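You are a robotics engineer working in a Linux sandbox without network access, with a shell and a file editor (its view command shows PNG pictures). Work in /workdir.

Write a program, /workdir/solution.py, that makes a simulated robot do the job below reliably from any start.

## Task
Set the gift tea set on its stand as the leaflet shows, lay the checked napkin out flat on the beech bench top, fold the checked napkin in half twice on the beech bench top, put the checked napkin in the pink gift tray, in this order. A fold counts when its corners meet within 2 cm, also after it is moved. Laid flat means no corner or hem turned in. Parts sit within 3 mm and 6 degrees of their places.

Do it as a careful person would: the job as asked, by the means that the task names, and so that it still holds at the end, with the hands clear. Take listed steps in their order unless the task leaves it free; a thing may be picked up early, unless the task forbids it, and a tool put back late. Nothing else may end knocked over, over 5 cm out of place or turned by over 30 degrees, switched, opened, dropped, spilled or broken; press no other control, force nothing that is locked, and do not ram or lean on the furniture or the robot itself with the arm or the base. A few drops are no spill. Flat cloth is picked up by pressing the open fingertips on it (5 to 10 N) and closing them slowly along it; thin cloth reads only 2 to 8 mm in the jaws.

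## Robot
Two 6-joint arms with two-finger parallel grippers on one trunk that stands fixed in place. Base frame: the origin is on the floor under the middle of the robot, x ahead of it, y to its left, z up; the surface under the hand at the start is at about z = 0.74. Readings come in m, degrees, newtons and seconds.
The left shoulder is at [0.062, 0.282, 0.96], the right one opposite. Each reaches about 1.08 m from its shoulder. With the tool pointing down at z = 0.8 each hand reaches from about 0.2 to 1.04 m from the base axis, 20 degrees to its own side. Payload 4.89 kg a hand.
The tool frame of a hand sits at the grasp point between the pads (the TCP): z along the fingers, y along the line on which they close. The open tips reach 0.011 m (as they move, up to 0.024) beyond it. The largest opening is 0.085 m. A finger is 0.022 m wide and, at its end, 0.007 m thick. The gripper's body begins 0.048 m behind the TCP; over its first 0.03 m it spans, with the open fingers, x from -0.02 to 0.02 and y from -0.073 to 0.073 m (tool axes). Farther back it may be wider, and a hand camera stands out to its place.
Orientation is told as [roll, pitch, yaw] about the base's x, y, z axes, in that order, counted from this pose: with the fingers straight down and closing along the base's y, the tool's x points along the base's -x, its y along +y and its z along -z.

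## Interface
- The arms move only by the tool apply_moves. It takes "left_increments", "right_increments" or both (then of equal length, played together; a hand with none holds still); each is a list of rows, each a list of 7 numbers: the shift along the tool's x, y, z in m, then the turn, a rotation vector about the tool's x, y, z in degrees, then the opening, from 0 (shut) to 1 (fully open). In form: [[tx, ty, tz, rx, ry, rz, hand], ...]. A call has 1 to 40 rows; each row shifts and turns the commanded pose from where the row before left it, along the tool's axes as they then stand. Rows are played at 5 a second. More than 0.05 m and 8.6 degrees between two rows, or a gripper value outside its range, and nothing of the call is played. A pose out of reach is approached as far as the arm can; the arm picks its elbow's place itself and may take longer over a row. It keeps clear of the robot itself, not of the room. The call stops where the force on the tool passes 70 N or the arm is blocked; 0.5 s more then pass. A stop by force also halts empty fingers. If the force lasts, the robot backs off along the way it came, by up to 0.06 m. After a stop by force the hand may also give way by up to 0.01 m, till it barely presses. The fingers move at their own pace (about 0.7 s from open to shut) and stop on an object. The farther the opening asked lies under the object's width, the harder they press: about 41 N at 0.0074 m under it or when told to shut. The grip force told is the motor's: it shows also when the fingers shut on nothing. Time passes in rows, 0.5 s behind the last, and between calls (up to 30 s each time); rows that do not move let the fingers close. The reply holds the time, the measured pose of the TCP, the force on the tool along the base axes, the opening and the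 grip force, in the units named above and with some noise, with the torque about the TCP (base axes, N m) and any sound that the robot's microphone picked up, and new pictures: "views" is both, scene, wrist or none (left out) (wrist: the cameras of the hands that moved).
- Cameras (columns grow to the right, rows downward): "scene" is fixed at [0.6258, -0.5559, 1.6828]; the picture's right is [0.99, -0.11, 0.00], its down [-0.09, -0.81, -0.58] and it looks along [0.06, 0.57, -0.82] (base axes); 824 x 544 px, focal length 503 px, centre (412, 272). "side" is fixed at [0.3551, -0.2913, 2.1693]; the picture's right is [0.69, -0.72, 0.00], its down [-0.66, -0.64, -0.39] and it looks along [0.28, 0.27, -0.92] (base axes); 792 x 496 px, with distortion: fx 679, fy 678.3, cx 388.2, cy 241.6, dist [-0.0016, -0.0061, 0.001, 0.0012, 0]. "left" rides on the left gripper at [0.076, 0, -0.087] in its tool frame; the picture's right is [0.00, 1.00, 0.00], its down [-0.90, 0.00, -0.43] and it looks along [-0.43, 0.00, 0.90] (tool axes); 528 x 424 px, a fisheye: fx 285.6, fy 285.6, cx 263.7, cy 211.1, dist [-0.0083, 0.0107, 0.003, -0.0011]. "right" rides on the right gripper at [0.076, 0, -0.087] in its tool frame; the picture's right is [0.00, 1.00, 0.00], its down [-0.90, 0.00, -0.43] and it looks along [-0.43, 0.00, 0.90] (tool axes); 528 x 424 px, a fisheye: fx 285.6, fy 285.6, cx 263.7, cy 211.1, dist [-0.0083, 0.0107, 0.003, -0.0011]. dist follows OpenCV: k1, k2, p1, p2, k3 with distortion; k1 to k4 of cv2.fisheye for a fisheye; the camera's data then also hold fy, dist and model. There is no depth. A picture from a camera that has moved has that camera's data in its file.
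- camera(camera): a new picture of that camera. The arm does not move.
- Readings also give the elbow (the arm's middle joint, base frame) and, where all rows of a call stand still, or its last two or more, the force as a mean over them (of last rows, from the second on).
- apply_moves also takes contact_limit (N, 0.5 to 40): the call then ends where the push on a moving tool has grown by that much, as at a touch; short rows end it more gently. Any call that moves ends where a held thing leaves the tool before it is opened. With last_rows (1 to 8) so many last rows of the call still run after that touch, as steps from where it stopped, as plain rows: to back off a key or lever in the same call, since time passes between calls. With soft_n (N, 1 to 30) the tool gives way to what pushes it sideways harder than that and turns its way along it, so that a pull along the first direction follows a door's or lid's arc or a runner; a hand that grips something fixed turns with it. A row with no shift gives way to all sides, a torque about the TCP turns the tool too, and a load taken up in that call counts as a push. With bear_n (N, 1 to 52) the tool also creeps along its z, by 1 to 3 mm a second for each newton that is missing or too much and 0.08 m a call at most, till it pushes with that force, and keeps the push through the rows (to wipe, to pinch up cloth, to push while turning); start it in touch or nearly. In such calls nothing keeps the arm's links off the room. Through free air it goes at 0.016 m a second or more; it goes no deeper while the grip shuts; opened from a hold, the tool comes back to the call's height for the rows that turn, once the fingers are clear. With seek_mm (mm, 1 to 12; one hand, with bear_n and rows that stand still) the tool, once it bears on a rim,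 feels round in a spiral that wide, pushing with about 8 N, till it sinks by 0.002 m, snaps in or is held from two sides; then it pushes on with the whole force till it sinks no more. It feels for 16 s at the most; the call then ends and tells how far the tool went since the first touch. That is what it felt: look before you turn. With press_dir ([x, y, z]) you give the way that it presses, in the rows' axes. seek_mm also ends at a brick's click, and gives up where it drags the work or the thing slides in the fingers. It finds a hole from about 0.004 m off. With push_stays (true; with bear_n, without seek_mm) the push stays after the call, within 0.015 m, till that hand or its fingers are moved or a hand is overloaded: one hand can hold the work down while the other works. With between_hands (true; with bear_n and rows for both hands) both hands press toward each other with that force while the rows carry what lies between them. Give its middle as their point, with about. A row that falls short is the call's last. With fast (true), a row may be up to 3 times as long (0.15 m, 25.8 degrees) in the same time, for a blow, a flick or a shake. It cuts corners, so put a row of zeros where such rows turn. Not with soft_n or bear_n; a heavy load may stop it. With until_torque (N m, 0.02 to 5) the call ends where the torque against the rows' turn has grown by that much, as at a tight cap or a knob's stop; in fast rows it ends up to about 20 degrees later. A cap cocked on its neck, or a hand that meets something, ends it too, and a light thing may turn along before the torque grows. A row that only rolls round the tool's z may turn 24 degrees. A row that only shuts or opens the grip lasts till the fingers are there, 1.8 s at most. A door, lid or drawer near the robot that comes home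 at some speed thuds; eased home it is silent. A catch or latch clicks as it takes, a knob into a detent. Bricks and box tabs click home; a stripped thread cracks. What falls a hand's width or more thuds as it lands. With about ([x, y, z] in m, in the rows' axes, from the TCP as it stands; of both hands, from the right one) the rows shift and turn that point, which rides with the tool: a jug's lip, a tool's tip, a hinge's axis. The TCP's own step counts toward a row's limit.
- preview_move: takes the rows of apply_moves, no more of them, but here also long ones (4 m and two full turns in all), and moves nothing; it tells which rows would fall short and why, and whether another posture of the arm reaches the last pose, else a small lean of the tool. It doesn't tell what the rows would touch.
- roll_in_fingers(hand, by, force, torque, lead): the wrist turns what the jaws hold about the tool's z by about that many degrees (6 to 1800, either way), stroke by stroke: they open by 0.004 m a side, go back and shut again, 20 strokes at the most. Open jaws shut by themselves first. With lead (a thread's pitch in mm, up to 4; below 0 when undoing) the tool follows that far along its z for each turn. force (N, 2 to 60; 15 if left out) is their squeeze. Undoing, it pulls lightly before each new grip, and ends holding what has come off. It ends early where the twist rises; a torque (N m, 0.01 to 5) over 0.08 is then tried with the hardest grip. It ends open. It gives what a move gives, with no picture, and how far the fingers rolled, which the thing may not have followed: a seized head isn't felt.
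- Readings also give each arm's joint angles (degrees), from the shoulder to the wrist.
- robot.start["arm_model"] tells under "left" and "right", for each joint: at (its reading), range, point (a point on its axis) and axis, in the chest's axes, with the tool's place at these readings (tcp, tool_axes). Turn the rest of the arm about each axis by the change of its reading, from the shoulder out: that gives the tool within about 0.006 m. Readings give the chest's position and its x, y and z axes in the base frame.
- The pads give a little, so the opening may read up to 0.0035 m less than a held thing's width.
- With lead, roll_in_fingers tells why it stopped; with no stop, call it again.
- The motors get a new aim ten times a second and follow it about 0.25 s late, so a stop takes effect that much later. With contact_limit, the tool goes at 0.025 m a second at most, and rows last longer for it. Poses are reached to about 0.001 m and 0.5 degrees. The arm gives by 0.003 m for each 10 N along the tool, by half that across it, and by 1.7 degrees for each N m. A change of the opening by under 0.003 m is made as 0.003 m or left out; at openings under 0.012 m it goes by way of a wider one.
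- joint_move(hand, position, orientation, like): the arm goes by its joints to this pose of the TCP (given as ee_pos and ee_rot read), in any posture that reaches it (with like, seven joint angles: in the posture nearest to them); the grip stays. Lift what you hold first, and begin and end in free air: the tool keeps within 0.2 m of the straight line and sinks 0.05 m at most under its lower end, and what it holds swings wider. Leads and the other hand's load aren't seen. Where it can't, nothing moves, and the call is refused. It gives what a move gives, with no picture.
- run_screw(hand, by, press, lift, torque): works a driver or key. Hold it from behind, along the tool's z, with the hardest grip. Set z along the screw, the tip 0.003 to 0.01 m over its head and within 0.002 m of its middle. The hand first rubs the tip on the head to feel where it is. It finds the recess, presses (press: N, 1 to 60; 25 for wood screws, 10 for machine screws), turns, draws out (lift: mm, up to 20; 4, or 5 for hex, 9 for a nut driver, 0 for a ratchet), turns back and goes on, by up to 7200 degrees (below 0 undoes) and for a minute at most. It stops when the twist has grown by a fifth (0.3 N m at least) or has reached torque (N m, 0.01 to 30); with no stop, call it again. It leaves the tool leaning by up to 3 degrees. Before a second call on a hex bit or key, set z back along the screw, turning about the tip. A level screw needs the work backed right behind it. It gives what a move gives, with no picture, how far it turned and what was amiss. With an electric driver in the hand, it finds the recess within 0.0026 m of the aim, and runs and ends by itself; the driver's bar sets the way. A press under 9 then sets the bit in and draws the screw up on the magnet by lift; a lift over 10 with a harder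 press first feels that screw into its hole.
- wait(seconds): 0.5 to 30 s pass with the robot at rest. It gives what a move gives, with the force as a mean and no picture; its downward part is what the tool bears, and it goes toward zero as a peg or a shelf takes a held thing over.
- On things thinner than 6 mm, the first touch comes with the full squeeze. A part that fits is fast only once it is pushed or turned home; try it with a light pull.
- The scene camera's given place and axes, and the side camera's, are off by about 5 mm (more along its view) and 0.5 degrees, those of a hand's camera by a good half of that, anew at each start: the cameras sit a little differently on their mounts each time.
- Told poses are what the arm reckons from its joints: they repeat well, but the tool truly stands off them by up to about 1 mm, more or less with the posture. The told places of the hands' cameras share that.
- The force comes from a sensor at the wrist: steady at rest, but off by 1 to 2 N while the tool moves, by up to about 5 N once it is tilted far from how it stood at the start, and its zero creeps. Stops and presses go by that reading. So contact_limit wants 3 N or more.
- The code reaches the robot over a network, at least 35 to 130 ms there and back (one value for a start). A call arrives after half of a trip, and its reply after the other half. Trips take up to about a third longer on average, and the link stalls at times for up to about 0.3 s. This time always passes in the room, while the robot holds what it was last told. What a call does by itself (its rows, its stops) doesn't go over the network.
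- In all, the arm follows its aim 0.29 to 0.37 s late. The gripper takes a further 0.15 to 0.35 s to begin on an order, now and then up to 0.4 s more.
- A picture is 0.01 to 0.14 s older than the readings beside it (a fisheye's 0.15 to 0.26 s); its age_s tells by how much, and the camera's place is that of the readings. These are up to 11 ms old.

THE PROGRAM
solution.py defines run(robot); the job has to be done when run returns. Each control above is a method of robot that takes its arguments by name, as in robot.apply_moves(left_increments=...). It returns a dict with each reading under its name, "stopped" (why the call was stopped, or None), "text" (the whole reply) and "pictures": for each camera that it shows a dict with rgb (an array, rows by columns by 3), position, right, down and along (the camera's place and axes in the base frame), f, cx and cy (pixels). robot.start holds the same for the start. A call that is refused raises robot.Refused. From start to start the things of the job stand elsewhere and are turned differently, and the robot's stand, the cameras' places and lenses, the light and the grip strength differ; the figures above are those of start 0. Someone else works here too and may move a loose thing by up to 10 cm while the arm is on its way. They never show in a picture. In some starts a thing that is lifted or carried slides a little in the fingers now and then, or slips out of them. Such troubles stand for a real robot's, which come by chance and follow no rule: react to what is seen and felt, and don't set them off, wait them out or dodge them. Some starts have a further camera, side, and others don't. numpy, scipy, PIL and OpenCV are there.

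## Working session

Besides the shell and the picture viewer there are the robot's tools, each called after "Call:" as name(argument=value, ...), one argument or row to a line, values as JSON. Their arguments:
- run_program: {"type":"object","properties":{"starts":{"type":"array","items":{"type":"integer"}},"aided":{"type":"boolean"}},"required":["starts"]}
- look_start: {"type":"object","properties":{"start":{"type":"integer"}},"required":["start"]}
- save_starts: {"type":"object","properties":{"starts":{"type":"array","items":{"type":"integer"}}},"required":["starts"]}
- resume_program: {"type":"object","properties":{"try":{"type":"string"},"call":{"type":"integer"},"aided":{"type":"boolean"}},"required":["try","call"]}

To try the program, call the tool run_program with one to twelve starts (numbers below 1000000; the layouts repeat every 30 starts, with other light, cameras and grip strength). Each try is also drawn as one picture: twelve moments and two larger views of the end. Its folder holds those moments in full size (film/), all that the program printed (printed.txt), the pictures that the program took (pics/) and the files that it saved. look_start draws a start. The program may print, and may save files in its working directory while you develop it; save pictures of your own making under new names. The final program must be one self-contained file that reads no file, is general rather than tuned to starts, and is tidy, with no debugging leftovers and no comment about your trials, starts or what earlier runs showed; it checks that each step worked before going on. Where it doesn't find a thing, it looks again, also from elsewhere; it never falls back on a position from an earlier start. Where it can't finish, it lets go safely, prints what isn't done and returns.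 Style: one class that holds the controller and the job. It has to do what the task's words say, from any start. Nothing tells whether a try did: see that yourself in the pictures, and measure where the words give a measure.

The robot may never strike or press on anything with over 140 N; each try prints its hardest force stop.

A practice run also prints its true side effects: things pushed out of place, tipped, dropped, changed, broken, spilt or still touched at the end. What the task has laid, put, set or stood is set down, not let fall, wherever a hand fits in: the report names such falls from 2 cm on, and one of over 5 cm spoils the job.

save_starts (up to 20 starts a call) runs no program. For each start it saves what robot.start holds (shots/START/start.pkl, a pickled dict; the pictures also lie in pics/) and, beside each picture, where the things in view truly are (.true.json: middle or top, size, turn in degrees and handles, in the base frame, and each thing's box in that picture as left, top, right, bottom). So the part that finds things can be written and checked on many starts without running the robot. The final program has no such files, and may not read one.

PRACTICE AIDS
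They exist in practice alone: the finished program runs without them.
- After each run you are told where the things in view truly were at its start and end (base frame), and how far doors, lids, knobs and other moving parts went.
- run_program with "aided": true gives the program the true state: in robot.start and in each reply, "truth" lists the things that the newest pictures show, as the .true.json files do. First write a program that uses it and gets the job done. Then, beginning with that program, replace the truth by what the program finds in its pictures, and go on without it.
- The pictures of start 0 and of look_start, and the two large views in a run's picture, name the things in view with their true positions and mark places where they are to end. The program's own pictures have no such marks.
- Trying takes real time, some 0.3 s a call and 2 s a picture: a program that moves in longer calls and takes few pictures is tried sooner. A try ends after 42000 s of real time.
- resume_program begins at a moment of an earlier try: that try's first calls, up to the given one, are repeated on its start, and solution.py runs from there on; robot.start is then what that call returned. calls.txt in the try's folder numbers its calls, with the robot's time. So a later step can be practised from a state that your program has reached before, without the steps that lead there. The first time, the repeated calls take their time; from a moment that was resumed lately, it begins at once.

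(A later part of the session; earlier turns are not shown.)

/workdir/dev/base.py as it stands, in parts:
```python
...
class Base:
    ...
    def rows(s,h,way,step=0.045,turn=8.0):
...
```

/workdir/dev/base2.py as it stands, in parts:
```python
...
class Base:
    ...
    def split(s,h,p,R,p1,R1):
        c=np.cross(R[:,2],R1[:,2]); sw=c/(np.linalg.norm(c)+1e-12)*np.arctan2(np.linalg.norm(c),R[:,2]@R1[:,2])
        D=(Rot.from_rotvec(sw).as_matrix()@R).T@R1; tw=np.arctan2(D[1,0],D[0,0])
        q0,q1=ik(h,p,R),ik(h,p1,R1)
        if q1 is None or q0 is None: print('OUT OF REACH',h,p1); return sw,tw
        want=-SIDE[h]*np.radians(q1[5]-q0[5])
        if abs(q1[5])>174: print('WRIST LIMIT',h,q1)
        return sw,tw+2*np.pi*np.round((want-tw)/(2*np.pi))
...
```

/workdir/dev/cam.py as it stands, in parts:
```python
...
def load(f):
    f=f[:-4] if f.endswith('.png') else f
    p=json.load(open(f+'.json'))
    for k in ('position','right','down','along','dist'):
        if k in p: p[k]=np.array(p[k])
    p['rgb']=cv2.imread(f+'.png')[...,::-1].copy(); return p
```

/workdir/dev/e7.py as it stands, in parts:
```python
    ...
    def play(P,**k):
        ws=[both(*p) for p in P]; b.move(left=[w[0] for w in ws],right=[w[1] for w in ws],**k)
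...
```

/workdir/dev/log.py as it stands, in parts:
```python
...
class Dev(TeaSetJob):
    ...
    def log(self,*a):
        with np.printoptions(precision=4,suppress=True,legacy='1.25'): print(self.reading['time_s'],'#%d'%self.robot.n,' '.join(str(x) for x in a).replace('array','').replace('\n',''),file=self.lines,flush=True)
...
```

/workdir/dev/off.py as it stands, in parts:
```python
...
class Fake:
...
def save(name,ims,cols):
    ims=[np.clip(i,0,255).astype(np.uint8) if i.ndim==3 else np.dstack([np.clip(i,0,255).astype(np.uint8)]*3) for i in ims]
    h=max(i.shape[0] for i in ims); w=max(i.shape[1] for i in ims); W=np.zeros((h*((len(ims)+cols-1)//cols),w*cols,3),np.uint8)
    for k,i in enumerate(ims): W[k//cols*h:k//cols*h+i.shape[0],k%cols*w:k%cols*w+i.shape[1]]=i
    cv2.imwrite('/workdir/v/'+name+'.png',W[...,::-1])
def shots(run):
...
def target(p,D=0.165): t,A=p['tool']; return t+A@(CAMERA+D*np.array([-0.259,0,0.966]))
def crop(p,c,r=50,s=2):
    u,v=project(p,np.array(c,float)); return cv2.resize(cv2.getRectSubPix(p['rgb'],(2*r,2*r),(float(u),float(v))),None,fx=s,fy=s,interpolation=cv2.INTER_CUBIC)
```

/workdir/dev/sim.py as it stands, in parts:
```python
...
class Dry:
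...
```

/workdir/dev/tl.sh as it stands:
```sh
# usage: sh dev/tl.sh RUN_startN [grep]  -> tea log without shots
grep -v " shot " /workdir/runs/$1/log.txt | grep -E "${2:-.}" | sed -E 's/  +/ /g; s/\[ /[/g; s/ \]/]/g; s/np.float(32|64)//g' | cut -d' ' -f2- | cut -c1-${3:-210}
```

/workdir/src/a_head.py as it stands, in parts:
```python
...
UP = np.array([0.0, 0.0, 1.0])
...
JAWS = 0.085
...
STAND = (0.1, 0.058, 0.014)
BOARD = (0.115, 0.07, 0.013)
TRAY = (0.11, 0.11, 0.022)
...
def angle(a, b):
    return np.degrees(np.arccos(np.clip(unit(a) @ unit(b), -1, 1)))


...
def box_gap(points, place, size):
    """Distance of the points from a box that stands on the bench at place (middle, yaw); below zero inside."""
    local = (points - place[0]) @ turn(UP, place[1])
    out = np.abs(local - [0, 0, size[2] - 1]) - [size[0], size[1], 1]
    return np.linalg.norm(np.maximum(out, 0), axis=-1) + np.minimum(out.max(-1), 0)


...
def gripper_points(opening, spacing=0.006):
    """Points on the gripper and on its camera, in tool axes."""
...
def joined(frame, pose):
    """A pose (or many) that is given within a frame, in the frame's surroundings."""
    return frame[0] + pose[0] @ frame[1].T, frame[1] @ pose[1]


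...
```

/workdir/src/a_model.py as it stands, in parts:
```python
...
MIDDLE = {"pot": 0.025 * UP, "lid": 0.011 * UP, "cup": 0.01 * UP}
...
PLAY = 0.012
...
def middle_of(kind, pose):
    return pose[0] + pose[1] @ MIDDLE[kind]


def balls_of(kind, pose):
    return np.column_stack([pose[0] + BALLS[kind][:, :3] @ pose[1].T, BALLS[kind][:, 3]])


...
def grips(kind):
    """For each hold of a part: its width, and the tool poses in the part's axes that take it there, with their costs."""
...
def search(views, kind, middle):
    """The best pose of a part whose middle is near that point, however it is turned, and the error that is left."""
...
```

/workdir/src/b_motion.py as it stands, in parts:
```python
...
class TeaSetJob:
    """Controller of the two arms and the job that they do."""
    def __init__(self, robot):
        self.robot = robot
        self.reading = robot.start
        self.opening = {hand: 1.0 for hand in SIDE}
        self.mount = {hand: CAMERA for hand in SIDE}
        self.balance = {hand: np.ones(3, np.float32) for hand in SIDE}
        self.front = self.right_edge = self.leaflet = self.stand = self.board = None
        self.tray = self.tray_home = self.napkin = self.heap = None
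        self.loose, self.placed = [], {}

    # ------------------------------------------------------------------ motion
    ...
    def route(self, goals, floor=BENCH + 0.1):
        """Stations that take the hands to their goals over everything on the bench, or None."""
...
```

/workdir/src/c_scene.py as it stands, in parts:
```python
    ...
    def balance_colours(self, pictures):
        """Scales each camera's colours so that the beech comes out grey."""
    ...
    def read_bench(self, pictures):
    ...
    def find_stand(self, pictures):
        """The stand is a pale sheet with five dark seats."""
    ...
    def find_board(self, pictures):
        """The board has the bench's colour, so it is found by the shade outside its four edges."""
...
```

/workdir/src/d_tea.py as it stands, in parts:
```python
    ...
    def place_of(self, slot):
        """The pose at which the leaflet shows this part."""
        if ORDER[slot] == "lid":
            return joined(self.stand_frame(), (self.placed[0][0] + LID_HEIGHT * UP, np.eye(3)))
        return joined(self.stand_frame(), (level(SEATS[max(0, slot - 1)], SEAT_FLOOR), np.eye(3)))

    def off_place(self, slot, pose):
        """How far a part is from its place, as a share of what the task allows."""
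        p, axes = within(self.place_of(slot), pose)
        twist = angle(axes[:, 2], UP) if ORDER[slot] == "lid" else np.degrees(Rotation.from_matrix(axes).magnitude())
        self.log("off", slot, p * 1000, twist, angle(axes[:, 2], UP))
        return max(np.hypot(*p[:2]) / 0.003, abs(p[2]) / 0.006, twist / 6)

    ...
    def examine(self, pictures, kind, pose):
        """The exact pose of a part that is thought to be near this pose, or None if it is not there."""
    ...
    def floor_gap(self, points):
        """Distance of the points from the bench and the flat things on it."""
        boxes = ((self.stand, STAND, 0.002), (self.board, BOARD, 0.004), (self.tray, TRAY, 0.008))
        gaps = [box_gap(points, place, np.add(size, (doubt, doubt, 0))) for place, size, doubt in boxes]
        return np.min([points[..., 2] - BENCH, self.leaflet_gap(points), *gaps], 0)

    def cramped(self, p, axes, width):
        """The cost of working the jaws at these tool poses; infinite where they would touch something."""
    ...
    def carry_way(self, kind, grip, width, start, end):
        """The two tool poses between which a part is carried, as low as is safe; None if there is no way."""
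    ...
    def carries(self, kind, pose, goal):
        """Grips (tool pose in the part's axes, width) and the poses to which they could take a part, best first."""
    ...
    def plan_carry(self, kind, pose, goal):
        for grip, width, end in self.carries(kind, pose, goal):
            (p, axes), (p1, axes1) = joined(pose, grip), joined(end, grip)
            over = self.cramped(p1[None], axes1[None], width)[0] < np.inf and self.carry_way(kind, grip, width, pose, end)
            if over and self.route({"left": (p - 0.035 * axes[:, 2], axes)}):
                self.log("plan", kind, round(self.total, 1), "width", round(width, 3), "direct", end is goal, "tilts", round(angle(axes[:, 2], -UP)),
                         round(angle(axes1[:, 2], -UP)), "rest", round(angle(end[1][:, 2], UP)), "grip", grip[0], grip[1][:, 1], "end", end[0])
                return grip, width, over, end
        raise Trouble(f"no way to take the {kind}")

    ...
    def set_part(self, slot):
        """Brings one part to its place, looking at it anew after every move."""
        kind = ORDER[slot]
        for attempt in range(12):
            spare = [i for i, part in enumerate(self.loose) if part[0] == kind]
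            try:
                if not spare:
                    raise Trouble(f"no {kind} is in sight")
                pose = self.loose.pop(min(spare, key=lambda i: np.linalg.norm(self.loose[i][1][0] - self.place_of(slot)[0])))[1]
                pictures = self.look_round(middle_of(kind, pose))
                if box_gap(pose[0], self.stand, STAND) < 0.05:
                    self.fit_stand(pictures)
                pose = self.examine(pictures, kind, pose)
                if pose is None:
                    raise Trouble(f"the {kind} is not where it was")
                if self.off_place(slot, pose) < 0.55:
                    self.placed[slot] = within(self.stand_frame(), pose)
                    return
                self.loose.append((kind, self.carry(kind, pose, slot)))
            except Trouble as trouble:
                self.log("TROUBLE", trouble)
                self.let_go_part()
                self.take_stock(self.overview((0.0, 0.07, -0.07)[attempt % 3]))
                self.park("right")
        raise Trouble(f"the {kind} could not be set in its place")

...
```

```bash
cd /workdir && cat > dev/t_yaw.py <<'E'
import re,glob,sys,numpy as np
for kind in('cup','pot'):
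  E=[]
  for f in sorted(glob.glob('runs/%s_*/log.txt'%sys.argv[1])):
    e=[((float(m[1])-float(m[2])+180)%360-180) for m in re.finditer(r'examine %s.* yaw (\S+) ERR .* true tilt [01] yaw (\S+)'%kind,open(f).read())]
    E+=e; print(f[5:17],np.round(e,1))
  print(kind,np.mean(E),np.std(E))
E
python3 dev/t_yaw.py 042; sh dev/tl.sh 042_start8 'plan|examine|glimpse|TROUBLE|feel|gripped' 190 | head -14; echo;  sh dev/tl.sh 042_start19 'plan|examine|glimpse True|TROUBLE|feel|gripped' 190 | sed -n '18,50p'
```

```text
042_start0/l [0.  0.2 0.7 0.4 0.4 0.1 0.5 0.6]
042_start11/ [1.2 1.5 0.7 0.8 1.  0.  0.8]
042_start15/ [ 0.   0.2 -0.5 -0.7  1.5 -0.2 -0.5 -0.3]
042_start19/ [-0.4 -1.1 -0.1 -1.6 -0.3 -1.2 -1.4 -0.8]
042_start20/ [1.7 0.8 0.3 1.3 0.7 1.2 0.3 1.5]
042_start24/ [-0.5  0.6 -0.1  0.1  1.7  1.2 -0.2  1.3]
042_start25/ [0.7 1.6 0.6 0.8 0.6 1.5 0.3 1.5]
042_start3/l [ 0.3  0.4  0.2  2.2  0.3  0.   0.7  0.7 -0.2  1.3]
042_start7/l [ 2.6  0.6  1.7  0.   1.2 -0.1  1.6]
042_start8/l [-0.6 -0.7  0.  -0.5 -0.5  0.3 -0.4 -0.1]
cup 0.39999999999999963 0.8324662155306942
042_start0/l [-0.1]
042_start11/ [-0.3 -0.2]
042_start15/ [ 0.  -0.7]
042_start19/ [-0.5]
042_start20/ [0.1 0.4]
042_start24/ [0.1]
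042_start25/ [ 0.1 -0.2]
042_start3/l [0.3 0.1]
042_start7/l [0.5]
042_start8/l [0.2]
pot -0.013333333333332576 0.31594654962860586
#19 examine pot [0.12, 0.1, 0.1] at [723.3 484.6 759.] tilt 93.3 yaw -6.3 ERR [-0.7 -0.4 2.] true tilt 93 yaw -6
#19 plan pot 9.1 width 0.067 direct True tilts 53 41 rest 0 grip [0.0032 -0.0113 0.0443] [-0.9901 -0. -0.14] end [0.5382 0.2794 0.75]
#21 glimpse False 0.13 [-0.6484 -0.7303 -0.3123] [0. 0. 0.] at [723.9 485.3 758.5] tilt 93.3 yaw -6.3 ERR [-0.1 0.3 1.5] true tilt 93 yaw -6
#23 feel False 0.5 [-0.5 1. 0.5]
#24 gripped 0.0612 1.0 [-0.1 2.8 0.7]
#24 TROUBLE the pot is not in the fingers as planned
#39 examine pot [0.11, 0.12, 0.11] at [724.6 479. 759.] tilt 93.3 yaw 3.5 ERR [-0.4 -0. 2.] true tilt 93 yaw 4
#39 plan pot 9.1 width 0.067 direct True tilts 53 41 rest 0 grip [0.0032 -0.0113 0.0443] [-0.9901 -0. -0.14] end [0.5382 0.2794 0.75]
#41 glimpse False 0.13 [-1.1065 -0.6778 -0.5592] [0. 0. 0.] at [724.9 480.2 758.3] tilt 93.3 yaw 3.5 ERR [-0.1 1.2 1.3] true tilt 93 yaw 4
#43 feel False -0.4 [0.8 2.1 0.4]
#44 gripped 0.0681 18.2 [0.8 2.6 0.9]
#47 glimpse True 0.12 [0.0098 0.3274 1.7221] [0.0959 0.2379 0.3565] at [538.2 275.5 790.1] tilt 0.3 yaw -96.6 ERR [1.2 0.5 -0.9] true tilt 0 yaw -98
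#50 feel True 0.9 [2.3 1.4 0.2]
#59 examine pot [0.1, 0.15, 0.13] at [537.5 276.1 774.3] tilt 0.2 yaw -96.8 ERR [0.5 1.1 0.3] true tilt 0 yaw -97

#73 glimpse True 0.02 [-1.2633 0.6873 1.2426] [-2.1401 1.465 -2.0133] at [394.1 159.7 816.6] tilt 2.7 yaw -84.9 ERR [1.1 -1.3 -1.4] true tilt 0 yaw 136
#76 feel True -1.1 [0.4 0. 1.3]
#85 examine lid [0.09, 0.1, 0.1] at [394.8 159.9 799.2] tilt 1.3 yaw -87.0 ERR [0.8 -1.1 -0.8] true tilt 0 yaw 137
#91 examine cup [0.08, 0.06, 0.14] at [534.5 205.7 764.4] tilt 0.6 yaw -1.4 ERR [1.5 -0.3 0.4] true tilt 0 yaw -1
#91 plan cup 0.6 width 0.022 direct True tilts 0 0 rest 0 grip [0. 0. 0.0369] [0. 1. 0.] end [0.3352 0.2294 0.75]
#95 feel False 0.9 [0.2 0.4 0.7]
#96 gripped 0.0204 18.3 [0.5 0.3 0.9]
#99 glimpse True 0.05 [0.1732 0.7488 -0.5577] [0.1618 1.8605 0.1988] at [336.7 227.8 778.5] tilt 1.7 yaw -87.6 ERR [0.7 -1.2 0.5] true tilt 0 yaw -87
#102 feel True 2.5 [0.7 0.3 0.9]
#111 examine cup [0.12, 0.06, 0.11] at [335.5 227.7 761.2] tilt 0.0 yaw -88.1 ERR [0.5 -1.3 0.2] true tilt 0 yaw -87
#117 examine cup [0.1, 0.05, 0.12] at [535. 141.3 764.3] tilt 0.7 yaw -44.1 ERR [1. -0.7 0.3] true tilt 0 yaw -44
#117 plan cup 0.6 width 0.022 direct True tilts 0 0 rest 0 grip [0. 0. 0.0369] [-0. -1. 0.] end [0.3375 0.1818 0.75]
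#121 feel False -1.2 [0.2 0.1 0.2]
#122 gripped 0.0204 17.6 [0. 0.2 0.5]
#123 TROUBLE a move was stopped: stopped in row 19 (left hand): the held thing left the tool; the commanded pose is now the measured one
#138 examine cup [0.06, 0.05, 0.11] at [340.2 175.9 763.4] tilt 10.1 yaw -60.3 ERR [1.2 -1.1 -0.6] true tilt 13 yaw -61
#138 plan cup 0.7 width 0.022 direct True tilts 10 0 rest 0 grip [0. 0. 0.0369] [-0. -1. 0.] end [0.3373 0.1816 0.75]
#142 feel False 0.2 [0.4 0.4 0.8]
#143 gripped 0.0204 17.9 [0.8 0.3 0.9]
#146 glimpse True 0.08 [1.085 -0.1738 -0.67] [-0.3673 3.3978 0.5051] at [337.4 179.3 779.6] tilt 3.4 yaw -87.5 ERR [0.4 -1.7 0.6] true tilt 2 yaw -87
#149 feel True 0.4 [0.7 0.3 1.1]
#158 examine cup [0.11, 0.07, 0.13] at [336.9 179.5 761.1] tilt 0.7 yaw -88.6 ERR [0.9 -1.5 0.1] true tilt 0 yaw -87
#164 examine cup [0.08, 0.07, 0.1] at [601.3 211.2 764.5] tilt 0.6 yaw -160.3 ERR [0.3 -0.8 0.5] true tilt 0 yaw -160
#164 plan cup 0.6 width 0.022 direct True tilts 0 0 rest 0 grip [0. 0. 0.0369] [0. 1. 0.] end [0.3395 0.1334 0.75]
#168 feel False 0.1 [0.3 0.5 1.3]
#169 gripped 0.0204 17.3 [0.5 0.5 1.2]
#170 TROUBLE a move was stopped: stopped in row 12 (left hand): the held thing left the tool; the commanded pose is now the measured one
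#185 examine cup [0.06, 0.03, 0.08] at [571.2 209.1 766.4] tilt 106.9 yaw 78.3 ERR [1.2 0.1 0.4] true tilt 106 yaw 80
#185 plan cup 9.7 width 0.022 direct True tilts 57 50 rest 0 grip [0.0187 0.005 0.032] [0.2588 -0.9659 -0.] end [0.3395 0.1334 0.75]
#189 feel False -0.4 [0.8 1.6 2.1]
#190 gripped 0.0192 18.0 [0.4 1.6 2.4]
#193 glimpse True 0.05 [0.2607 0.098 -0.3591] [-8.3099 2.0047 -2.3455] at [339.8 131.5 779.9] tilt 4.4 yaw -79.1 ERR [0.8 -1.5 -0.1] true tilt 3 yaw -92
#196 feel True 0.5 [0. -0.2 1.4]
```

```bash
cd /workdir && cat dev/sim.py | head -60; cat dev/t_plan.py; cat dev/state.py
```

```text
# kinematic dry run: a robot that only moves, and shows the saved pictures of a run
exec(open('dev/off.py').read())
class Dry:
    class Refused(Exception): pass
    def __init__(s,reading): s.start=dict(reading); s.r=dict(reading); s.r['stopped']=None; s.r['text']=''
    def camera(s,camera): return {'pictures':{camera:None}}
    def apply_moves(s,**k):
        for h in SIDE:
            if h+'_increments' in k:
                p=np.array(s.r[h+'_ee_pos']); A=Rotation.from_euler('xyz',s.r[h+'_ee_rot'],degrees=True).as_matrix()@np.diag([-1.,1,-1])
                for row in k[h+'_increments']:
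                    assert np.linalg.norm(row[:3])<=0.05 and np.linalg.norm(row[3:6])<=8.6
                    p=p+A@row[:3]; A=A@Rotation.from_rotvec(row[3:6],degrees=True).as_matrix()
                    if not arm(h,p,A): print('UNREACH',h,p)
                s.r[h+'_ee_pos']=p; s.r[h+'_ee_rot']=Rotation.from_matrix(A@np.diag([-1.,1,-1])).as_euler('xyz',degrees=True); s.r[h+'_opening']=max(0.002,row[6]*0.085)
        return dict(s.r)
exec(open('dev/sim.py').read())
import time
np.set_printoptions(precision=3,suppress=True,linewidth=200,legacy='1.25')
D=pickle.load(open('/tmp/D21.pkl','rb')); F=pickle.load(open('/tmp/F.pkl','rb'))
TeaSetJob.log=lambda s,*a: print('   ',*a); TeaSetJob.told=lambda s,*a:''
for k in SHAPES: t0=time.time(); print(k,[len(h[1]) for h in grips(k)],time.time()-t0)
for run,(st,P) in D.items():
    if sys.argv[1:] and run[9:] not in sys.argv[1:]: continue
    j=TeaSetJob(Dry(P[3]['reading'])); j.read_bench(P[:4]); j.park('right')
    parts=[]
    for f in F:
        if f['run']!=run or abs(angle(f['pose'][1][:,2],UP)-f['t']['tilt'])>12: continue
        kind,pose=f['kind'],f['pose']; b=balls_of(kind,pose); low=(b[:,2]-b[:,3]).min()-BENCH
        rise=min((fl-low for fl in (0,BOARD[2],BOARD[2]-LID_HOLE*(kind=='lid'))),key=abs); parts.append((kind,(pose[0]+rise*UP,pose[1])))
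    j.loose=parts; print(run)
    for slot in range(len(parts)):
        kind,pose=j.loose.pop(0)
        for n in range(4):
            t0=time.time(); goal=j.place_of(slot); print('  %3.0f'%angle(pose[1][:,2],UP),end='')
            if angle(pose[1][:,2],UP)<3: pose=(pose[0],turn(UP,bearing_of(pose[1][:,0])))
            try: grip,w,over,end=j.plan_carry(kind,pose,goal)
            except Trouble as t: print(t); break
            if time.time()-t0>6: print('      slow',time.time()-t0)
            if end is goal: break
            pose=end if angle(end[1][:,2],UP)>50 else (level(end[0],BENCH),Rotation.from_rotvec(swing(end[1][:,2],UP)).as_matrix()@end[1])
        j.placed[slot]=within(j.stand_frame(),goal)
import sys,os,pickle,base64
if len(sys.argv)<3: print('STATE=None'); sys.exit()
run,n=sys.argv[1],int(sys.argv[2])
f=f'/workdir/runs/{run}/states.pkl'
if os.path.exists(f): st=pickle.loads(pickle.load(open(f,'rb'))[n])
else:
    exec(open('/workdir/dev/off.py').read())
    j,P=shots(run); j.balance_colours(P[:4]); [j.calibrate([p for p in P[:4] if p['hand']==h]) for h in SIDE]; j.read_bench(P[:4])
    j.slide_tray=lambda m,y: setattr(j,'tray',(m,y)); j.make_room(); j.tag='cloth'; j.napkin=np.array([j.front+0.2,j.lane,BENCH])
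    st={a:v for a,v in j.__dict__.items() if a not in('robot','reading','slide_tray')}
print('STATE=%r'%base64.b64encode(pickle.dumps((n,st))).decode())
```

View /workdir/runs/042_start3/film.png

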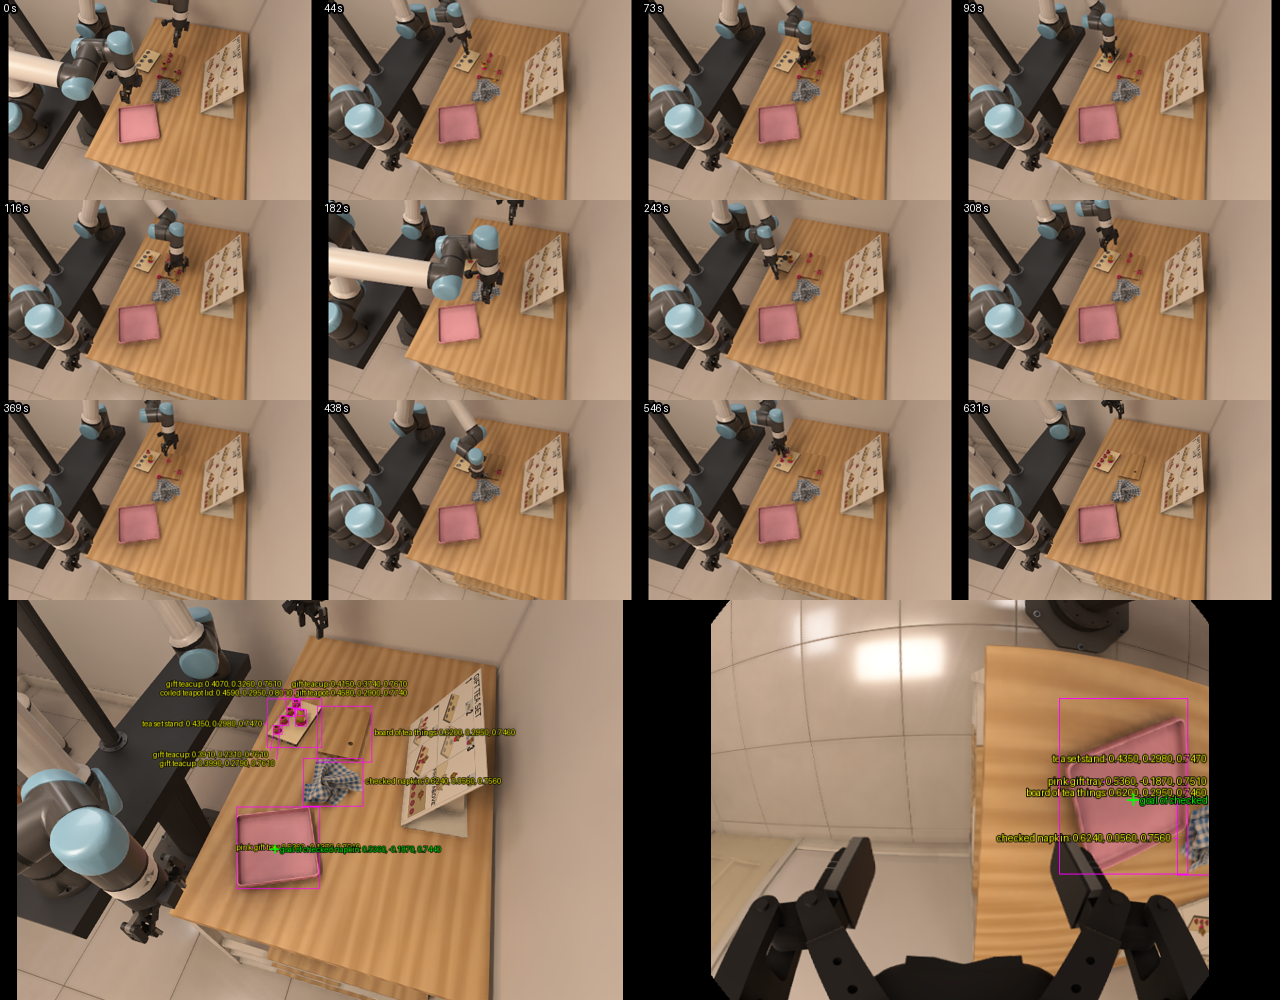

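```bash
cd /workdir && cat > dev/t_noplan.py <<'E'
exec(open('dev/sim.py').read())
np.set_printoptions(precision=4,suppress=True,linewidth=200,legacy='1.25')
run,call,kind,slot=sys.argv[1],int(sys.argv[2]),sys.argv[3],int(sys.argv[4])
TeaSetJob.log=lambda s,*a: print('   ',*a); TeaSetJob.told=lambda s,*a:''
S=pickle.load(open(f'runs/{run}/shots.pkl','rb')); _,P=shots(run)
pics=[p for p,s in zip(P,S) if s['call']<=call][-3:]
j=TeaSetJob(Dry(pics[-1]['reading'])); j.__dict__.update(pickle.loads(pickle.load(open(f'runs/{run}/states.pkl','rb'))[call-1]))
c=target(pics[0],0.18); pose=j.examine(pics,kind,(c-MIDDLE[kind],np.eye(3))); print(pose,j.board,j.stand)
b=balls_of(kind,pose); print('low',(b[:,2]-b[:,3]).min(),'gap to board',(box_gap(b[:,:3],j.board,BOARD)-b[:,3]).min())
for width,p,axes,cost in grips(kind):
    tp,ta=joined(pose,(p,axes)); c=j.cramped(tp,ta,width); print(len(c),np.isfinite(c).sum(),np.sort(c)[:5])
    ok=ta[:,2,2]<-0.3
    points = np.vstack([gripper_points((width + play) / JAWS, 0.1) for play in (0, PLAY)])
    fl=j.floor_gap(tp[ok,None]+points@ta[ok].transpose(0,2,1)).min(1); print('floor',np.sort(fl)[::-1][:10])
try: j.plan_carry(kind,pose,j.place_of(slot))
except Trouble as t: print(t)
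save('sc',[crop(p,middle_of(kind,pose),70,3) for p in pics],3)
E
OMP_NUM_THREADS=1 python3 dev/t_noplan.py 042_start3 46 lid 1
```

```text
    examine lid [0.05, 0.04, 0.06] 
(array([0.6619, 0.1748, 0.7457]), array([[ 0.764 , -0.2487,  0.5954],
       [ 0.6271,  0.5034, -0.5944],
       [-0.1519,  0.8275,  0.5405]])) (array([0.621, 0.296, 0.74 ]), 90.0) (array([0.4353, 0.2981, 0.74  ]), 260.49988639806844)
low 0.74 gap to board 0.0008114487822782025
12960 0 [inf inf inf inf inf]
floor [-0.0003 -0.0003 -0.0003 -0.0003 -0.0006 -0.0006 -0.0006 -0.0006 -0.0008 -0.0008]
no way to take the lid
```

View /workdir/v/sc.png

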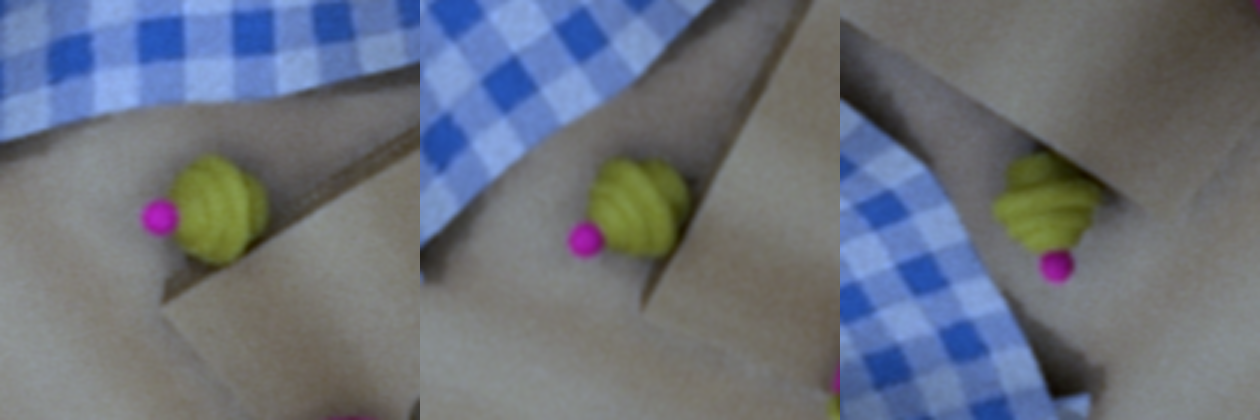

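```bash
cd /workdir && python3 - <<'E'
s=open('src/d_tea.py').read()
s=s.replace("(self.stand, STAND, 0.002), (self.board, BOARD, 0.004), (self.tray, TRAY, 0.008))","(self.stand, STAND, self.play / 6), (self.board, BOARD, self.play / 3), (self.tray, TRAY, 0.008))")
s=s.replace("PLAY","self.play")
s=s.replace('''        for grip, width, end in self.carries(kind, pose, goal):
            (p, axes), (p1, axes1) = joined(pose, grip), joined(end, grip)
            over = self.cramped(p1[None], axes1[None], width)[0] < np.inf and self.carry_way(kind, grip, width, pose, end)
            if over and self.route({"left": (p - 0.035 * axes[:, 2], axes)}):
                self.log("plan", kind, round(self.total, 1), "width", round(width, 3), "direct", end is goal, "tilts", round(angle(axes[:, 2], -UP)),
                         round(angle(axes1[:, 2], -UP)), "rest", round(angle(end[1][:, 2], UP)), "grip", grip[0], grip[1][:, 1], "end", end[0])
                return grip, width, over, end
''','''        """The best grip with a free way; where there is none, the fingers do with less play."""
        for self.play in (PLAY, PLAY / 2):
            for grip, width, end in itertools.islice(self.carries(kind, pose, goal), 1500):
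                (p, axes), (p1, axes1) = joined(pose, grip), joined(end, grip)
                over = self.cramped(p1[None], axes1[None], width)[0] < np.inf and self.carry_way(kind, grip, width, pose, end)
                if over and self.route({"left": (p - 0.035 * axes[:, 2], axes)}):
                    self.log("plan", kind, round(self.total, 1), "play", self.play, "width", round(width, 3), "direct", end is goal, "tilts", round(angle(axes[:, 2], -UP)),
                             round(angle(axes1[:, 2], -UP)), "rest", round(angle(end[1][:, 2], UP)), "grip", grip[0], grip[1][:, 1], "end", end[0])
                    return grip, width, over, end
''')
s=s.replace("if self.off_place(slot, pose) < 0.55:","if self.off_place(slot, pose) < 0.45 + 0.04 * attempt:")
open('src/d_tea.py','w').write(s)
s=open('src/b_motion.py').read()
s=s.replace("        self.loose, self.placed = [], {}\n","        self.loose, self.placed, self.play = [], {}, PLAY\n")
open('src/b_motion.py','w').write(s)
E
OMP_NUM_THREADS=1 python3 dev/t_noplan.py 042_start3 46 lid 1 | tail -3;  OMP_NUM_THREADS=1 python3 dev/t_noplan.py 042_start3 61 lid 1 | tail -1; sh dev/tl.sh 042_start24 'plan|examine|glimpse|TROUBLE|feel|gripped' 190 | grep -B4 -A3 TROUBLE;  sh dev/tl.sh 042_start25 'plan|examine|glimpse|TROUBLE|feel|gripped' 190 | grep -B9 -A3 TROUBLE; for s in 0 3 7 8 11 15 19 20 24 25; do sh dev/tl.sh 042_start$s ' plan' | awk '{printf "%s:%s/%s ",$3,$4,$8}'; echo; done
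```

```text
12960 0 [inf inf inf inf inf]
floor [-0.0003 -0.0003 -0.0003 -0.0003 -0.0006 -0.0006 -0.0006 -0.0006 -0.0008 -0.0008]
    plan lid 15.7 play 0.006 width 0.023 direct False tilts 17 42 rest 8 grip [-0.0084  0.0145  0.0233] [-0.866 -0.5   -0.   ] end [0.439  0.092  0.7409]
    plan lid 26.8 play 0.012 width 0.023 direct False tilts 20 20 rest 55 grip [-0.0136  0.0136  0.0203] [ 0.7071  0.7071 -0.    ] end [0.439  0.092  0.7455]
#91 examine cup [0.06, 0.04, 0.09] at [525.9 245.3 762.1] tilt 1.3 yaw 58.6 ERR [-0.1 -0.7 1.1] true tilt 0 yaw 58
#97 examine cup [0.06, 0.05, 0.07] at [683.1 409.9 764.8] tilt 0.4 yaw 172.9 ERR [-0.9 -0.1 0.8] true tilt 0 yaw 173
#97 plan cup 0.7 width 0.022 direct True tilts 0 0 rest 0 grip [0. 0. 0.0369] [0.2588 -0.9659 0.] end [0.5499 0.2836 0.75]
#99 glimpse False 1.0 [0. 0. 0.] [0. 0. 0.] at [683.1 409.8 764.7] tilt 0.0 yaw 172.9 ERR [44.1 -53.2 6.7] true tilt 48 yaw 51
#99 TROUBLE the cup has moved
#114 examine cup [0.08, 0.05, 0.1] at [679.1 331.8 764.7] tilt 0.2 yaw 173.1 ERR [-0.9 -0.2 0.7] true tilt 0 yaw 173
#114 plan cup 0.7 width 0.022 direct True tilts 0 0 rest 0 grip [0. 0. 0.0369] [0.2588 -0.9659 0.] end [0.5499 0.2836 0.75]
#116 glimpse False 0.05 [-0.12 -0.041 -0.0584] [0. 0. 0.] at [679.2 331.8 764.7] tilt 0.0 yaw 173.1 ERR [-0.8 -0.2 0.7] true tilt 0 yaw 173
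#155 examine cup [0.06, 0.06, 0.04] at [633.9 423.1 764.8] tilt 0.8 yaw -89.4 ERR [-0.1 -0.9 0.8] true tilt 0 yaw -90
#155 plan cup 0.6 width 0.022 direct True tilts 0 0 rest 0 grip [0. 0. 0.0369] [0. 1. 0.] end [0.4732 0.2971 0.75]
#157 glimpse False 0.05 [0.3551 0.0395 0.1832] [0. 0. 0.] at [633.8 423.6 764.6] tilt 0.0 yaw -89.4 ERR [-0.2 -0.4 0.6] true tilt 0 yaw -90
#159 feel False -0.4 [0.2 0.1 1.]
#160 gripped 0.0205 20.3 [-0.1 0. 0.9]
#163 glimpse True 0.08 [-0.2718 0.7274 -0.3203] [1.5564 1.0772 1.2139] at [474.1 295.4 780.3] tilt 1.6 yaw -74.6 ERR [0.1 -0.6 0.3] true tilt 0 yaw -74
#166 feel True 0.7 [0.2 0.3 0.6]
#175 examine cup [0.05, 0.07, 0.05] at [473.7 295.6 761.4] tilt 1.2 yaw -71.5 ERR [-0.3 -1.4 0.4] true tilt 0 yaw -73
#181 examine cup [1.0, 1.0, 1.0] at [730.7 410.2 686.5] tilt 74.9 yaw -141.5 ERR [-2.3 -109.8 -71.5] true tilt 48 yaw -41
#181 TROUBLE the cup is not where it was
#196 examine cup [0.07, 0.07, 0.12] at [732.7 519.3 758.3] tilt 48.8 yaw -40.6 ERR [-0.3 -0.7 0.3] true tilt 48 yaw -41
#196 plan cup 2.0 width 0.022 direct True tilts 29 20 rest 0 grip [0.0047 -0.0027 0.036] [-0.5 -0.866 0.] end [0.4863 0.2511 0.75]
#198 glimpse False 0.06 [0.0736 -0.2209 0.0358] [0. 0. 0.] at [732.9 519.2 758.8] tilt 48.8 yaw -40.6 ERR [-0.1 -0.8 0.8] true tilt 48 yaw -41
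pot:10.6/True lid:5.3/True cup:0.6/True cup:0.7/True cup:0.6/True cup:1.7/True cup:0.6/True 
pot:0.6/True lid:26.7/False lid:7.7/True cup:0.6/True cup:0.7/True cup:2.5/True cup:0.7/True cup:0.7/True cup:0.7/True cup:0.6/True 
pot:17.5/False pot:10.5/True lid:14.5/False lid:7.1/True cup:1.8/True cup:0.7/True cup:0.6/True cup:0.6/True 
pot:9.1/True the:pot/the pot:9.1/True lid:5.3/True cup:0.6/True cup:0.7/True cup:14.0/False cup:0.7/True cup:0.6/True 
pot:0.6/True lid:5.6/True cup:0.6/True cup:0.6/True cup:2.1/True cup:0.6/True 
pot:0.6/True lid:8.1/False lid:4.5/True cup:0.6/True cup:0.7/True cup:0.7/True cup:0.7/True cup:2.6/True 
pot:21.9/False pot:9.4/True lid:5.3/True cup:0.6/True cup:0.6/True cup:0.7/True cup:0.6/True cup:9.7/True cup:0.6/True cup:1.5/True 
pot:17.1/False pot:0.6/True lid:5.5/True cup:0.6/True cup:0.7/True cup:0.7/True cup:0.6/True 
pot:9.0/True lid:5.3/True cup:0.6/True cup:0.7/True cup:0.7/True cup:2.2/True cup:0.6/True 
pot:1.3/True lid:5.3/True cup:1.6/True cup:0.6/True cup:0.6/True cup:0.6/True cup:2.0/True cup:0.6/True 
```

```bash
cd /workdir && for s in 0 3 7 8 11 15 19 20 24 25; do grep -E " stand " runs/042_start$s/log.txt | sed -E 's/np.float64//g' | grep -oE "\(\(?[01]\.[0-9]+\)?, [0-9]+\)" | awk -F'[(), ]+' '{printf "%.2f/%s ",$2,$3}'; echo; done
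cat > dev/t_restand.py <<'E'
exec(open('dev/off.py').read())
np.set_printoptions(precision=3,suppress=True,linewidth=200,legacy='1.25')
for run in ['042_start%d'%i for i in (3,19,24,25)]:
    _,P=shots(run); j=TeaSetJob(Fake({})); O=[p for p in P if p['by'][0]=='overview']
    j.balance_colours(O[:4]); j.read_bench(O[:4]); print(run,j.stand,j.board,j.scores)
    for i in range(4,len(O),4):
        print('   ',j.find_stand(O[i:i+4]),j.find_board(O[i:i+4]),j.scores)
E
OMP_NUM_THREADS=1 python3 dev/t_restand.py
```

```text
0.95/591 0.99/101 0.97/122 1.00/82 0.93/54 0.97/36 0.92/37 0.84/38 
0.99/585 0.99/115 0.99/462 0.96/116 1.00/74 1.00/49 0.96/56 1.00/35 0.98/64 0.98/65 1.00/32 
0.99/588 0.99/588 0.99/154 0.99/471 0.98/137 1.00/34 1.00/49 1.00/66 1.00/37 
1.00/595 0.98/177 0.98/131 0.90/49 1.00/51 0.99/324 1.00/65 1.00/39 
0.98/590 1.00/119 0.97/115 1.00/82 1.00/76 1.00/63 1.00/38 
1.00/589 0.99/115 0.99/458 1.00/121 1.00/77 1.00/43 1.00/49 1.00/68 1.00/64 
0.98/588 0.98/588 0.97/152 0.98/122 0.95/41 1.00/74 0.80/101 1.00/71 0.94/49 
0.97/589 0.97/589 0.99/118 0.97/117 1.00/85 1.00/49 1.00/60 1.00/35 
0.99/586 0.88/153 0.99/120 0.95/39 1.00/76 1.00/91 1.00/37 
0.99/594 0.99/117 1.00/122 0.99/431 0.99/431 0.99/431 0.98/47 1.00/78 1.00/42 0.94/53 0.92/39 
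042_start3 (array([0.432, 0.295, 0.74 ]), 261.0) (array([0.618, 0.294, 0.74 ]), 90.0) [1.1462414, 2.177564]
    (array([0.435, 0.298, 0.74 ]), 261.0) (array([0.622, 0.294, 0.74 ]), 90.0) [1.069563, 2.6465335]
    (array([0.435, 0.298, 0.74 ]), 261.0) (array([0.62 , 0.296, 0.74 ]), 90.0) [1.0501952, 2.8444333]
042_start19 (array([0.366, 0.163, 0.74 ]), 273.0) (array([0.568, 0.194, 0.74 ]), 90.0) [1.0735921, 3.0994897]
    (array([0.369, 0.16 , 0.74 ]), 273.0) (array([0.568, 0.194, 0.74 ]), 90.0) [0.9063587, 3.4759912]
    (array([0.369, 0.16 , 0.74 ]), 273.0) (array([0.568, 0.194, 0.74 ]), 90.0) [0.92539644, 3.541438]
042_start24 (array([0.528, 0.319, 0.74 ]), 60.0) (array([0.72 , 0.346, 0.74 ]), 91.5) [1.1779989, 1.8244145]
    (array([0.534, 0.319, 0.74 ]), 57.0) (array([0.718, 0.342, 0.74 ]), 90.0) [1.0350103, 2.4061275]
042_start25 (array([0.495, 0.328, 0.74 ]), 288.0) (array([0.667, 0.394, 0.74 ]), 90.0) [1.1202369, 2.2216587]
    (array([0.495, 0.328, 0.74 ]), 285.0) (array([0.667, 0.392, 0.74 ]), 90.0) [0.92016816, 2.3406081]
```

```bash
cd /workdir && cat > dev/t_rel.py <<'E'
import re,glob,sys,numpy as np
np.set_printoptions(precision=1,suppress=True,linewidth=200)
A=[];B=[]
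for f in sorted(glob.glob('runs/%s_*/log.txt'%sys.argv[1])):
    L=open(f).read().replace('np.float64','').split('\n'); rows=[]
    for a,b in zip(L,L[1:]):
        if 'glimpse True' in a and ' stand ' in b and 'centre' in b and 'ERR' in a:
            e=np.array(re.search(r'ERR \[(.*?)\]',a)[1].split(),float)[:2]
            s=np.array(re.search(r'\(\(\[(.*?)\]',b)[1].split(','),float)[:2]; t=np.array(re.search(r"'centre': \[(.*?)\]",b)[1].split(','),float)[:2]
            yaw=float(re.search(r'\]\), \(?([-\d.]+)',b)[1]); ty=float(re.search(r"'yaw': ([-\d.]+)",b)[1])
            rows.append([*(1000*(s-t)),(yaw-ty+180)%360-180,*e])
    print(f[5:17]); print(np.array(rows).T)
E
python3 dev/t_rel.py 042 | head -64
```

```text
042_start0/l
[[ 0.5  0.3  0.1  0.2  0.7  0.7  1.7]
 [-0.5  0.6  0.2  0.7  0.7  0.5 -0.7]
 [-0.7 -0.7 -0.8 -0.8 -0.7 -0.9 -1.1]
 [ 0.1  0.1  1.1 -0.2  0.5  1.   0.7]
 [ 0.8 -0.7 -0.6 -0.3 -0.2 -1.8 -1.1]]
042_start11/
[[ 0.1 -0.8  0.1 -0.2 -0.3  0.1]
 [ 0.9  0.5  0.3  0.4  0.5  0.9]
 [-0.1 -0.2 -0.1 -0.1 -0.2  0. ]
 [ 0.6 -0.3  0.   0.2  0.5  0.2]
 [-0.4 -0.7  0.9  0.7  0.7  1.2]]
042_start15/
[[-0.5 -0.9 -0.7 -1.2 -0.9 -0.9 -1.  -0.7]
 [-0.2 -0.1 -0.2 -0.3 -0.1 -0.2 -0.2 -0.8]
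 [ 0.2  0.1  0.1 -0.1 -0.1 -0.1 -0.1  0. ]
 [ 0.3  3.  -0.4 -0.5 -0.3  0.2 -0.3 -0.3]
 [ 0.7  0.3 -1.  -0.2 -0.4 -0.2 -0.9  0.6]]
042_start19/
[[ 0.2  0.1  1.1  1.2 -0.1 -0.8  0.2  0. ]
 [-1.1 -1.2 -0.9 -0.7 -1.2 -1.2 -1.7 -2.1]
 [-0.  -0.2 -0.  -0.1 -0.1  0.3 -0.2  0. ]
 [ 0.5  1.4  1.1  0.7  0.4  0.8  0.9  0.3]
 [-1.2 -0.1 -1.3 -1.2 -1.7 -1.5 -1.4 -0.3]]
042_start20/
[[ 0.5  0.1 -0.1  0.5 -0.1  0.3  1.3]
 [-0.5 -0.1  0.2  0.7 -0.1  0.4  0.1]
 [ 0.4  0.4  0.5  0.3  0.4  0.4  0.1]
 [-0.4 -0.1 -1.9  0.8 -0.2 -0.3  0.2]
 [ 0.1  0.8 -1.6 -0.6 -0.3 -0.3 -0.2]]
042_start24/
[[ 0.3 -0.5 -0.6 -0.4  0.1 -0.3]
 [-0.2  0.3 -0.9 -0.1 -0.3  0.5]
 [-0.   0.   0.5 -0.2  0.2  0. ]
 [-0.2 -1.1 -0.4 -0.1 -0.2 -0.2]
 [-0.5 -2.3 -0.6  0.2 -0.   0.1]]
042_start25/
[[-0.6 -0.4 -0.5 -0.5 -0.5  0.1 -0.5 -0.4 -1.4 -0.7]
 [ 0.2  0.3 -0.4 -0.4 -0.4  1.   0.1  0.9 -0.4 -1.3]
 [ 0.7  0.8  0.6  0.6  0.6  0.8  0.6  0.6  1.   1. ]
 [-0.2 -0.7 -0.6 -1.3 -0.5  0.1 -0.1  0.1  0.4  0.2]
 [ 0.1 -0.2 -0.2  0.4  0.2 -0.4 -0.9 -0.6  0.7 -1.4]]
042_start3/l
[[-0.1  0.3 -0.5 -0.3 -0.2 -0.5 -0.5 -0.2 -0.1 -0.4]
 [-0.2  0.1  0.   1.1  0.3  0.1 -0.2  0.7  0.6  0.2]
 [ 0.5  0.5  0.6  0.3  0.4  0.5  0.4  0.4  0.4  0.6]
 [ 0.7 -1.3 -1.4  0.5  1.1  1.2  0.2  0.3  0.1  0.5]
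 [ 1.2 -2.3 -0.7  0.2 -0.2 -2.1 -0.7 -0.7  0.2 -0.5]]
042_start7/l
[[-0.7 -0.8 -0.4 -0.3  0.  -0.8  0.5 -0.3]
 [-0.1 -0.1  0.   0.5  1.1  0.7  0.1  0.7]
 [-0.3 -0.2 -0.3 -0.2 -0.3 -0.5 -0.5 -0.2]
 [ 0.   0.5 -6.3 -1.1 -0.3 -0.5  0.2 -0.3]
 [ 1.1  1.5  2.5 -1.5  0.8  0.6  0.4  0.1]]
042_start8/l
[[ 1.4  0.4  0.5  0.5  0.5  0.9  1.7]
 [ 0.8 -0.6 -0.3 -0.1  0.   0.6 -0.5]
 [-0.4 -0.4 -0.3 -0.4 -0.4 -0.5 -0.7]
 [ 1.2  0.6  1.5  0.6  1.6  0.3  1. ]
 [ 0.5 -1.2 -0.7 -0.   1.2 -0.7 -0.2]]
```

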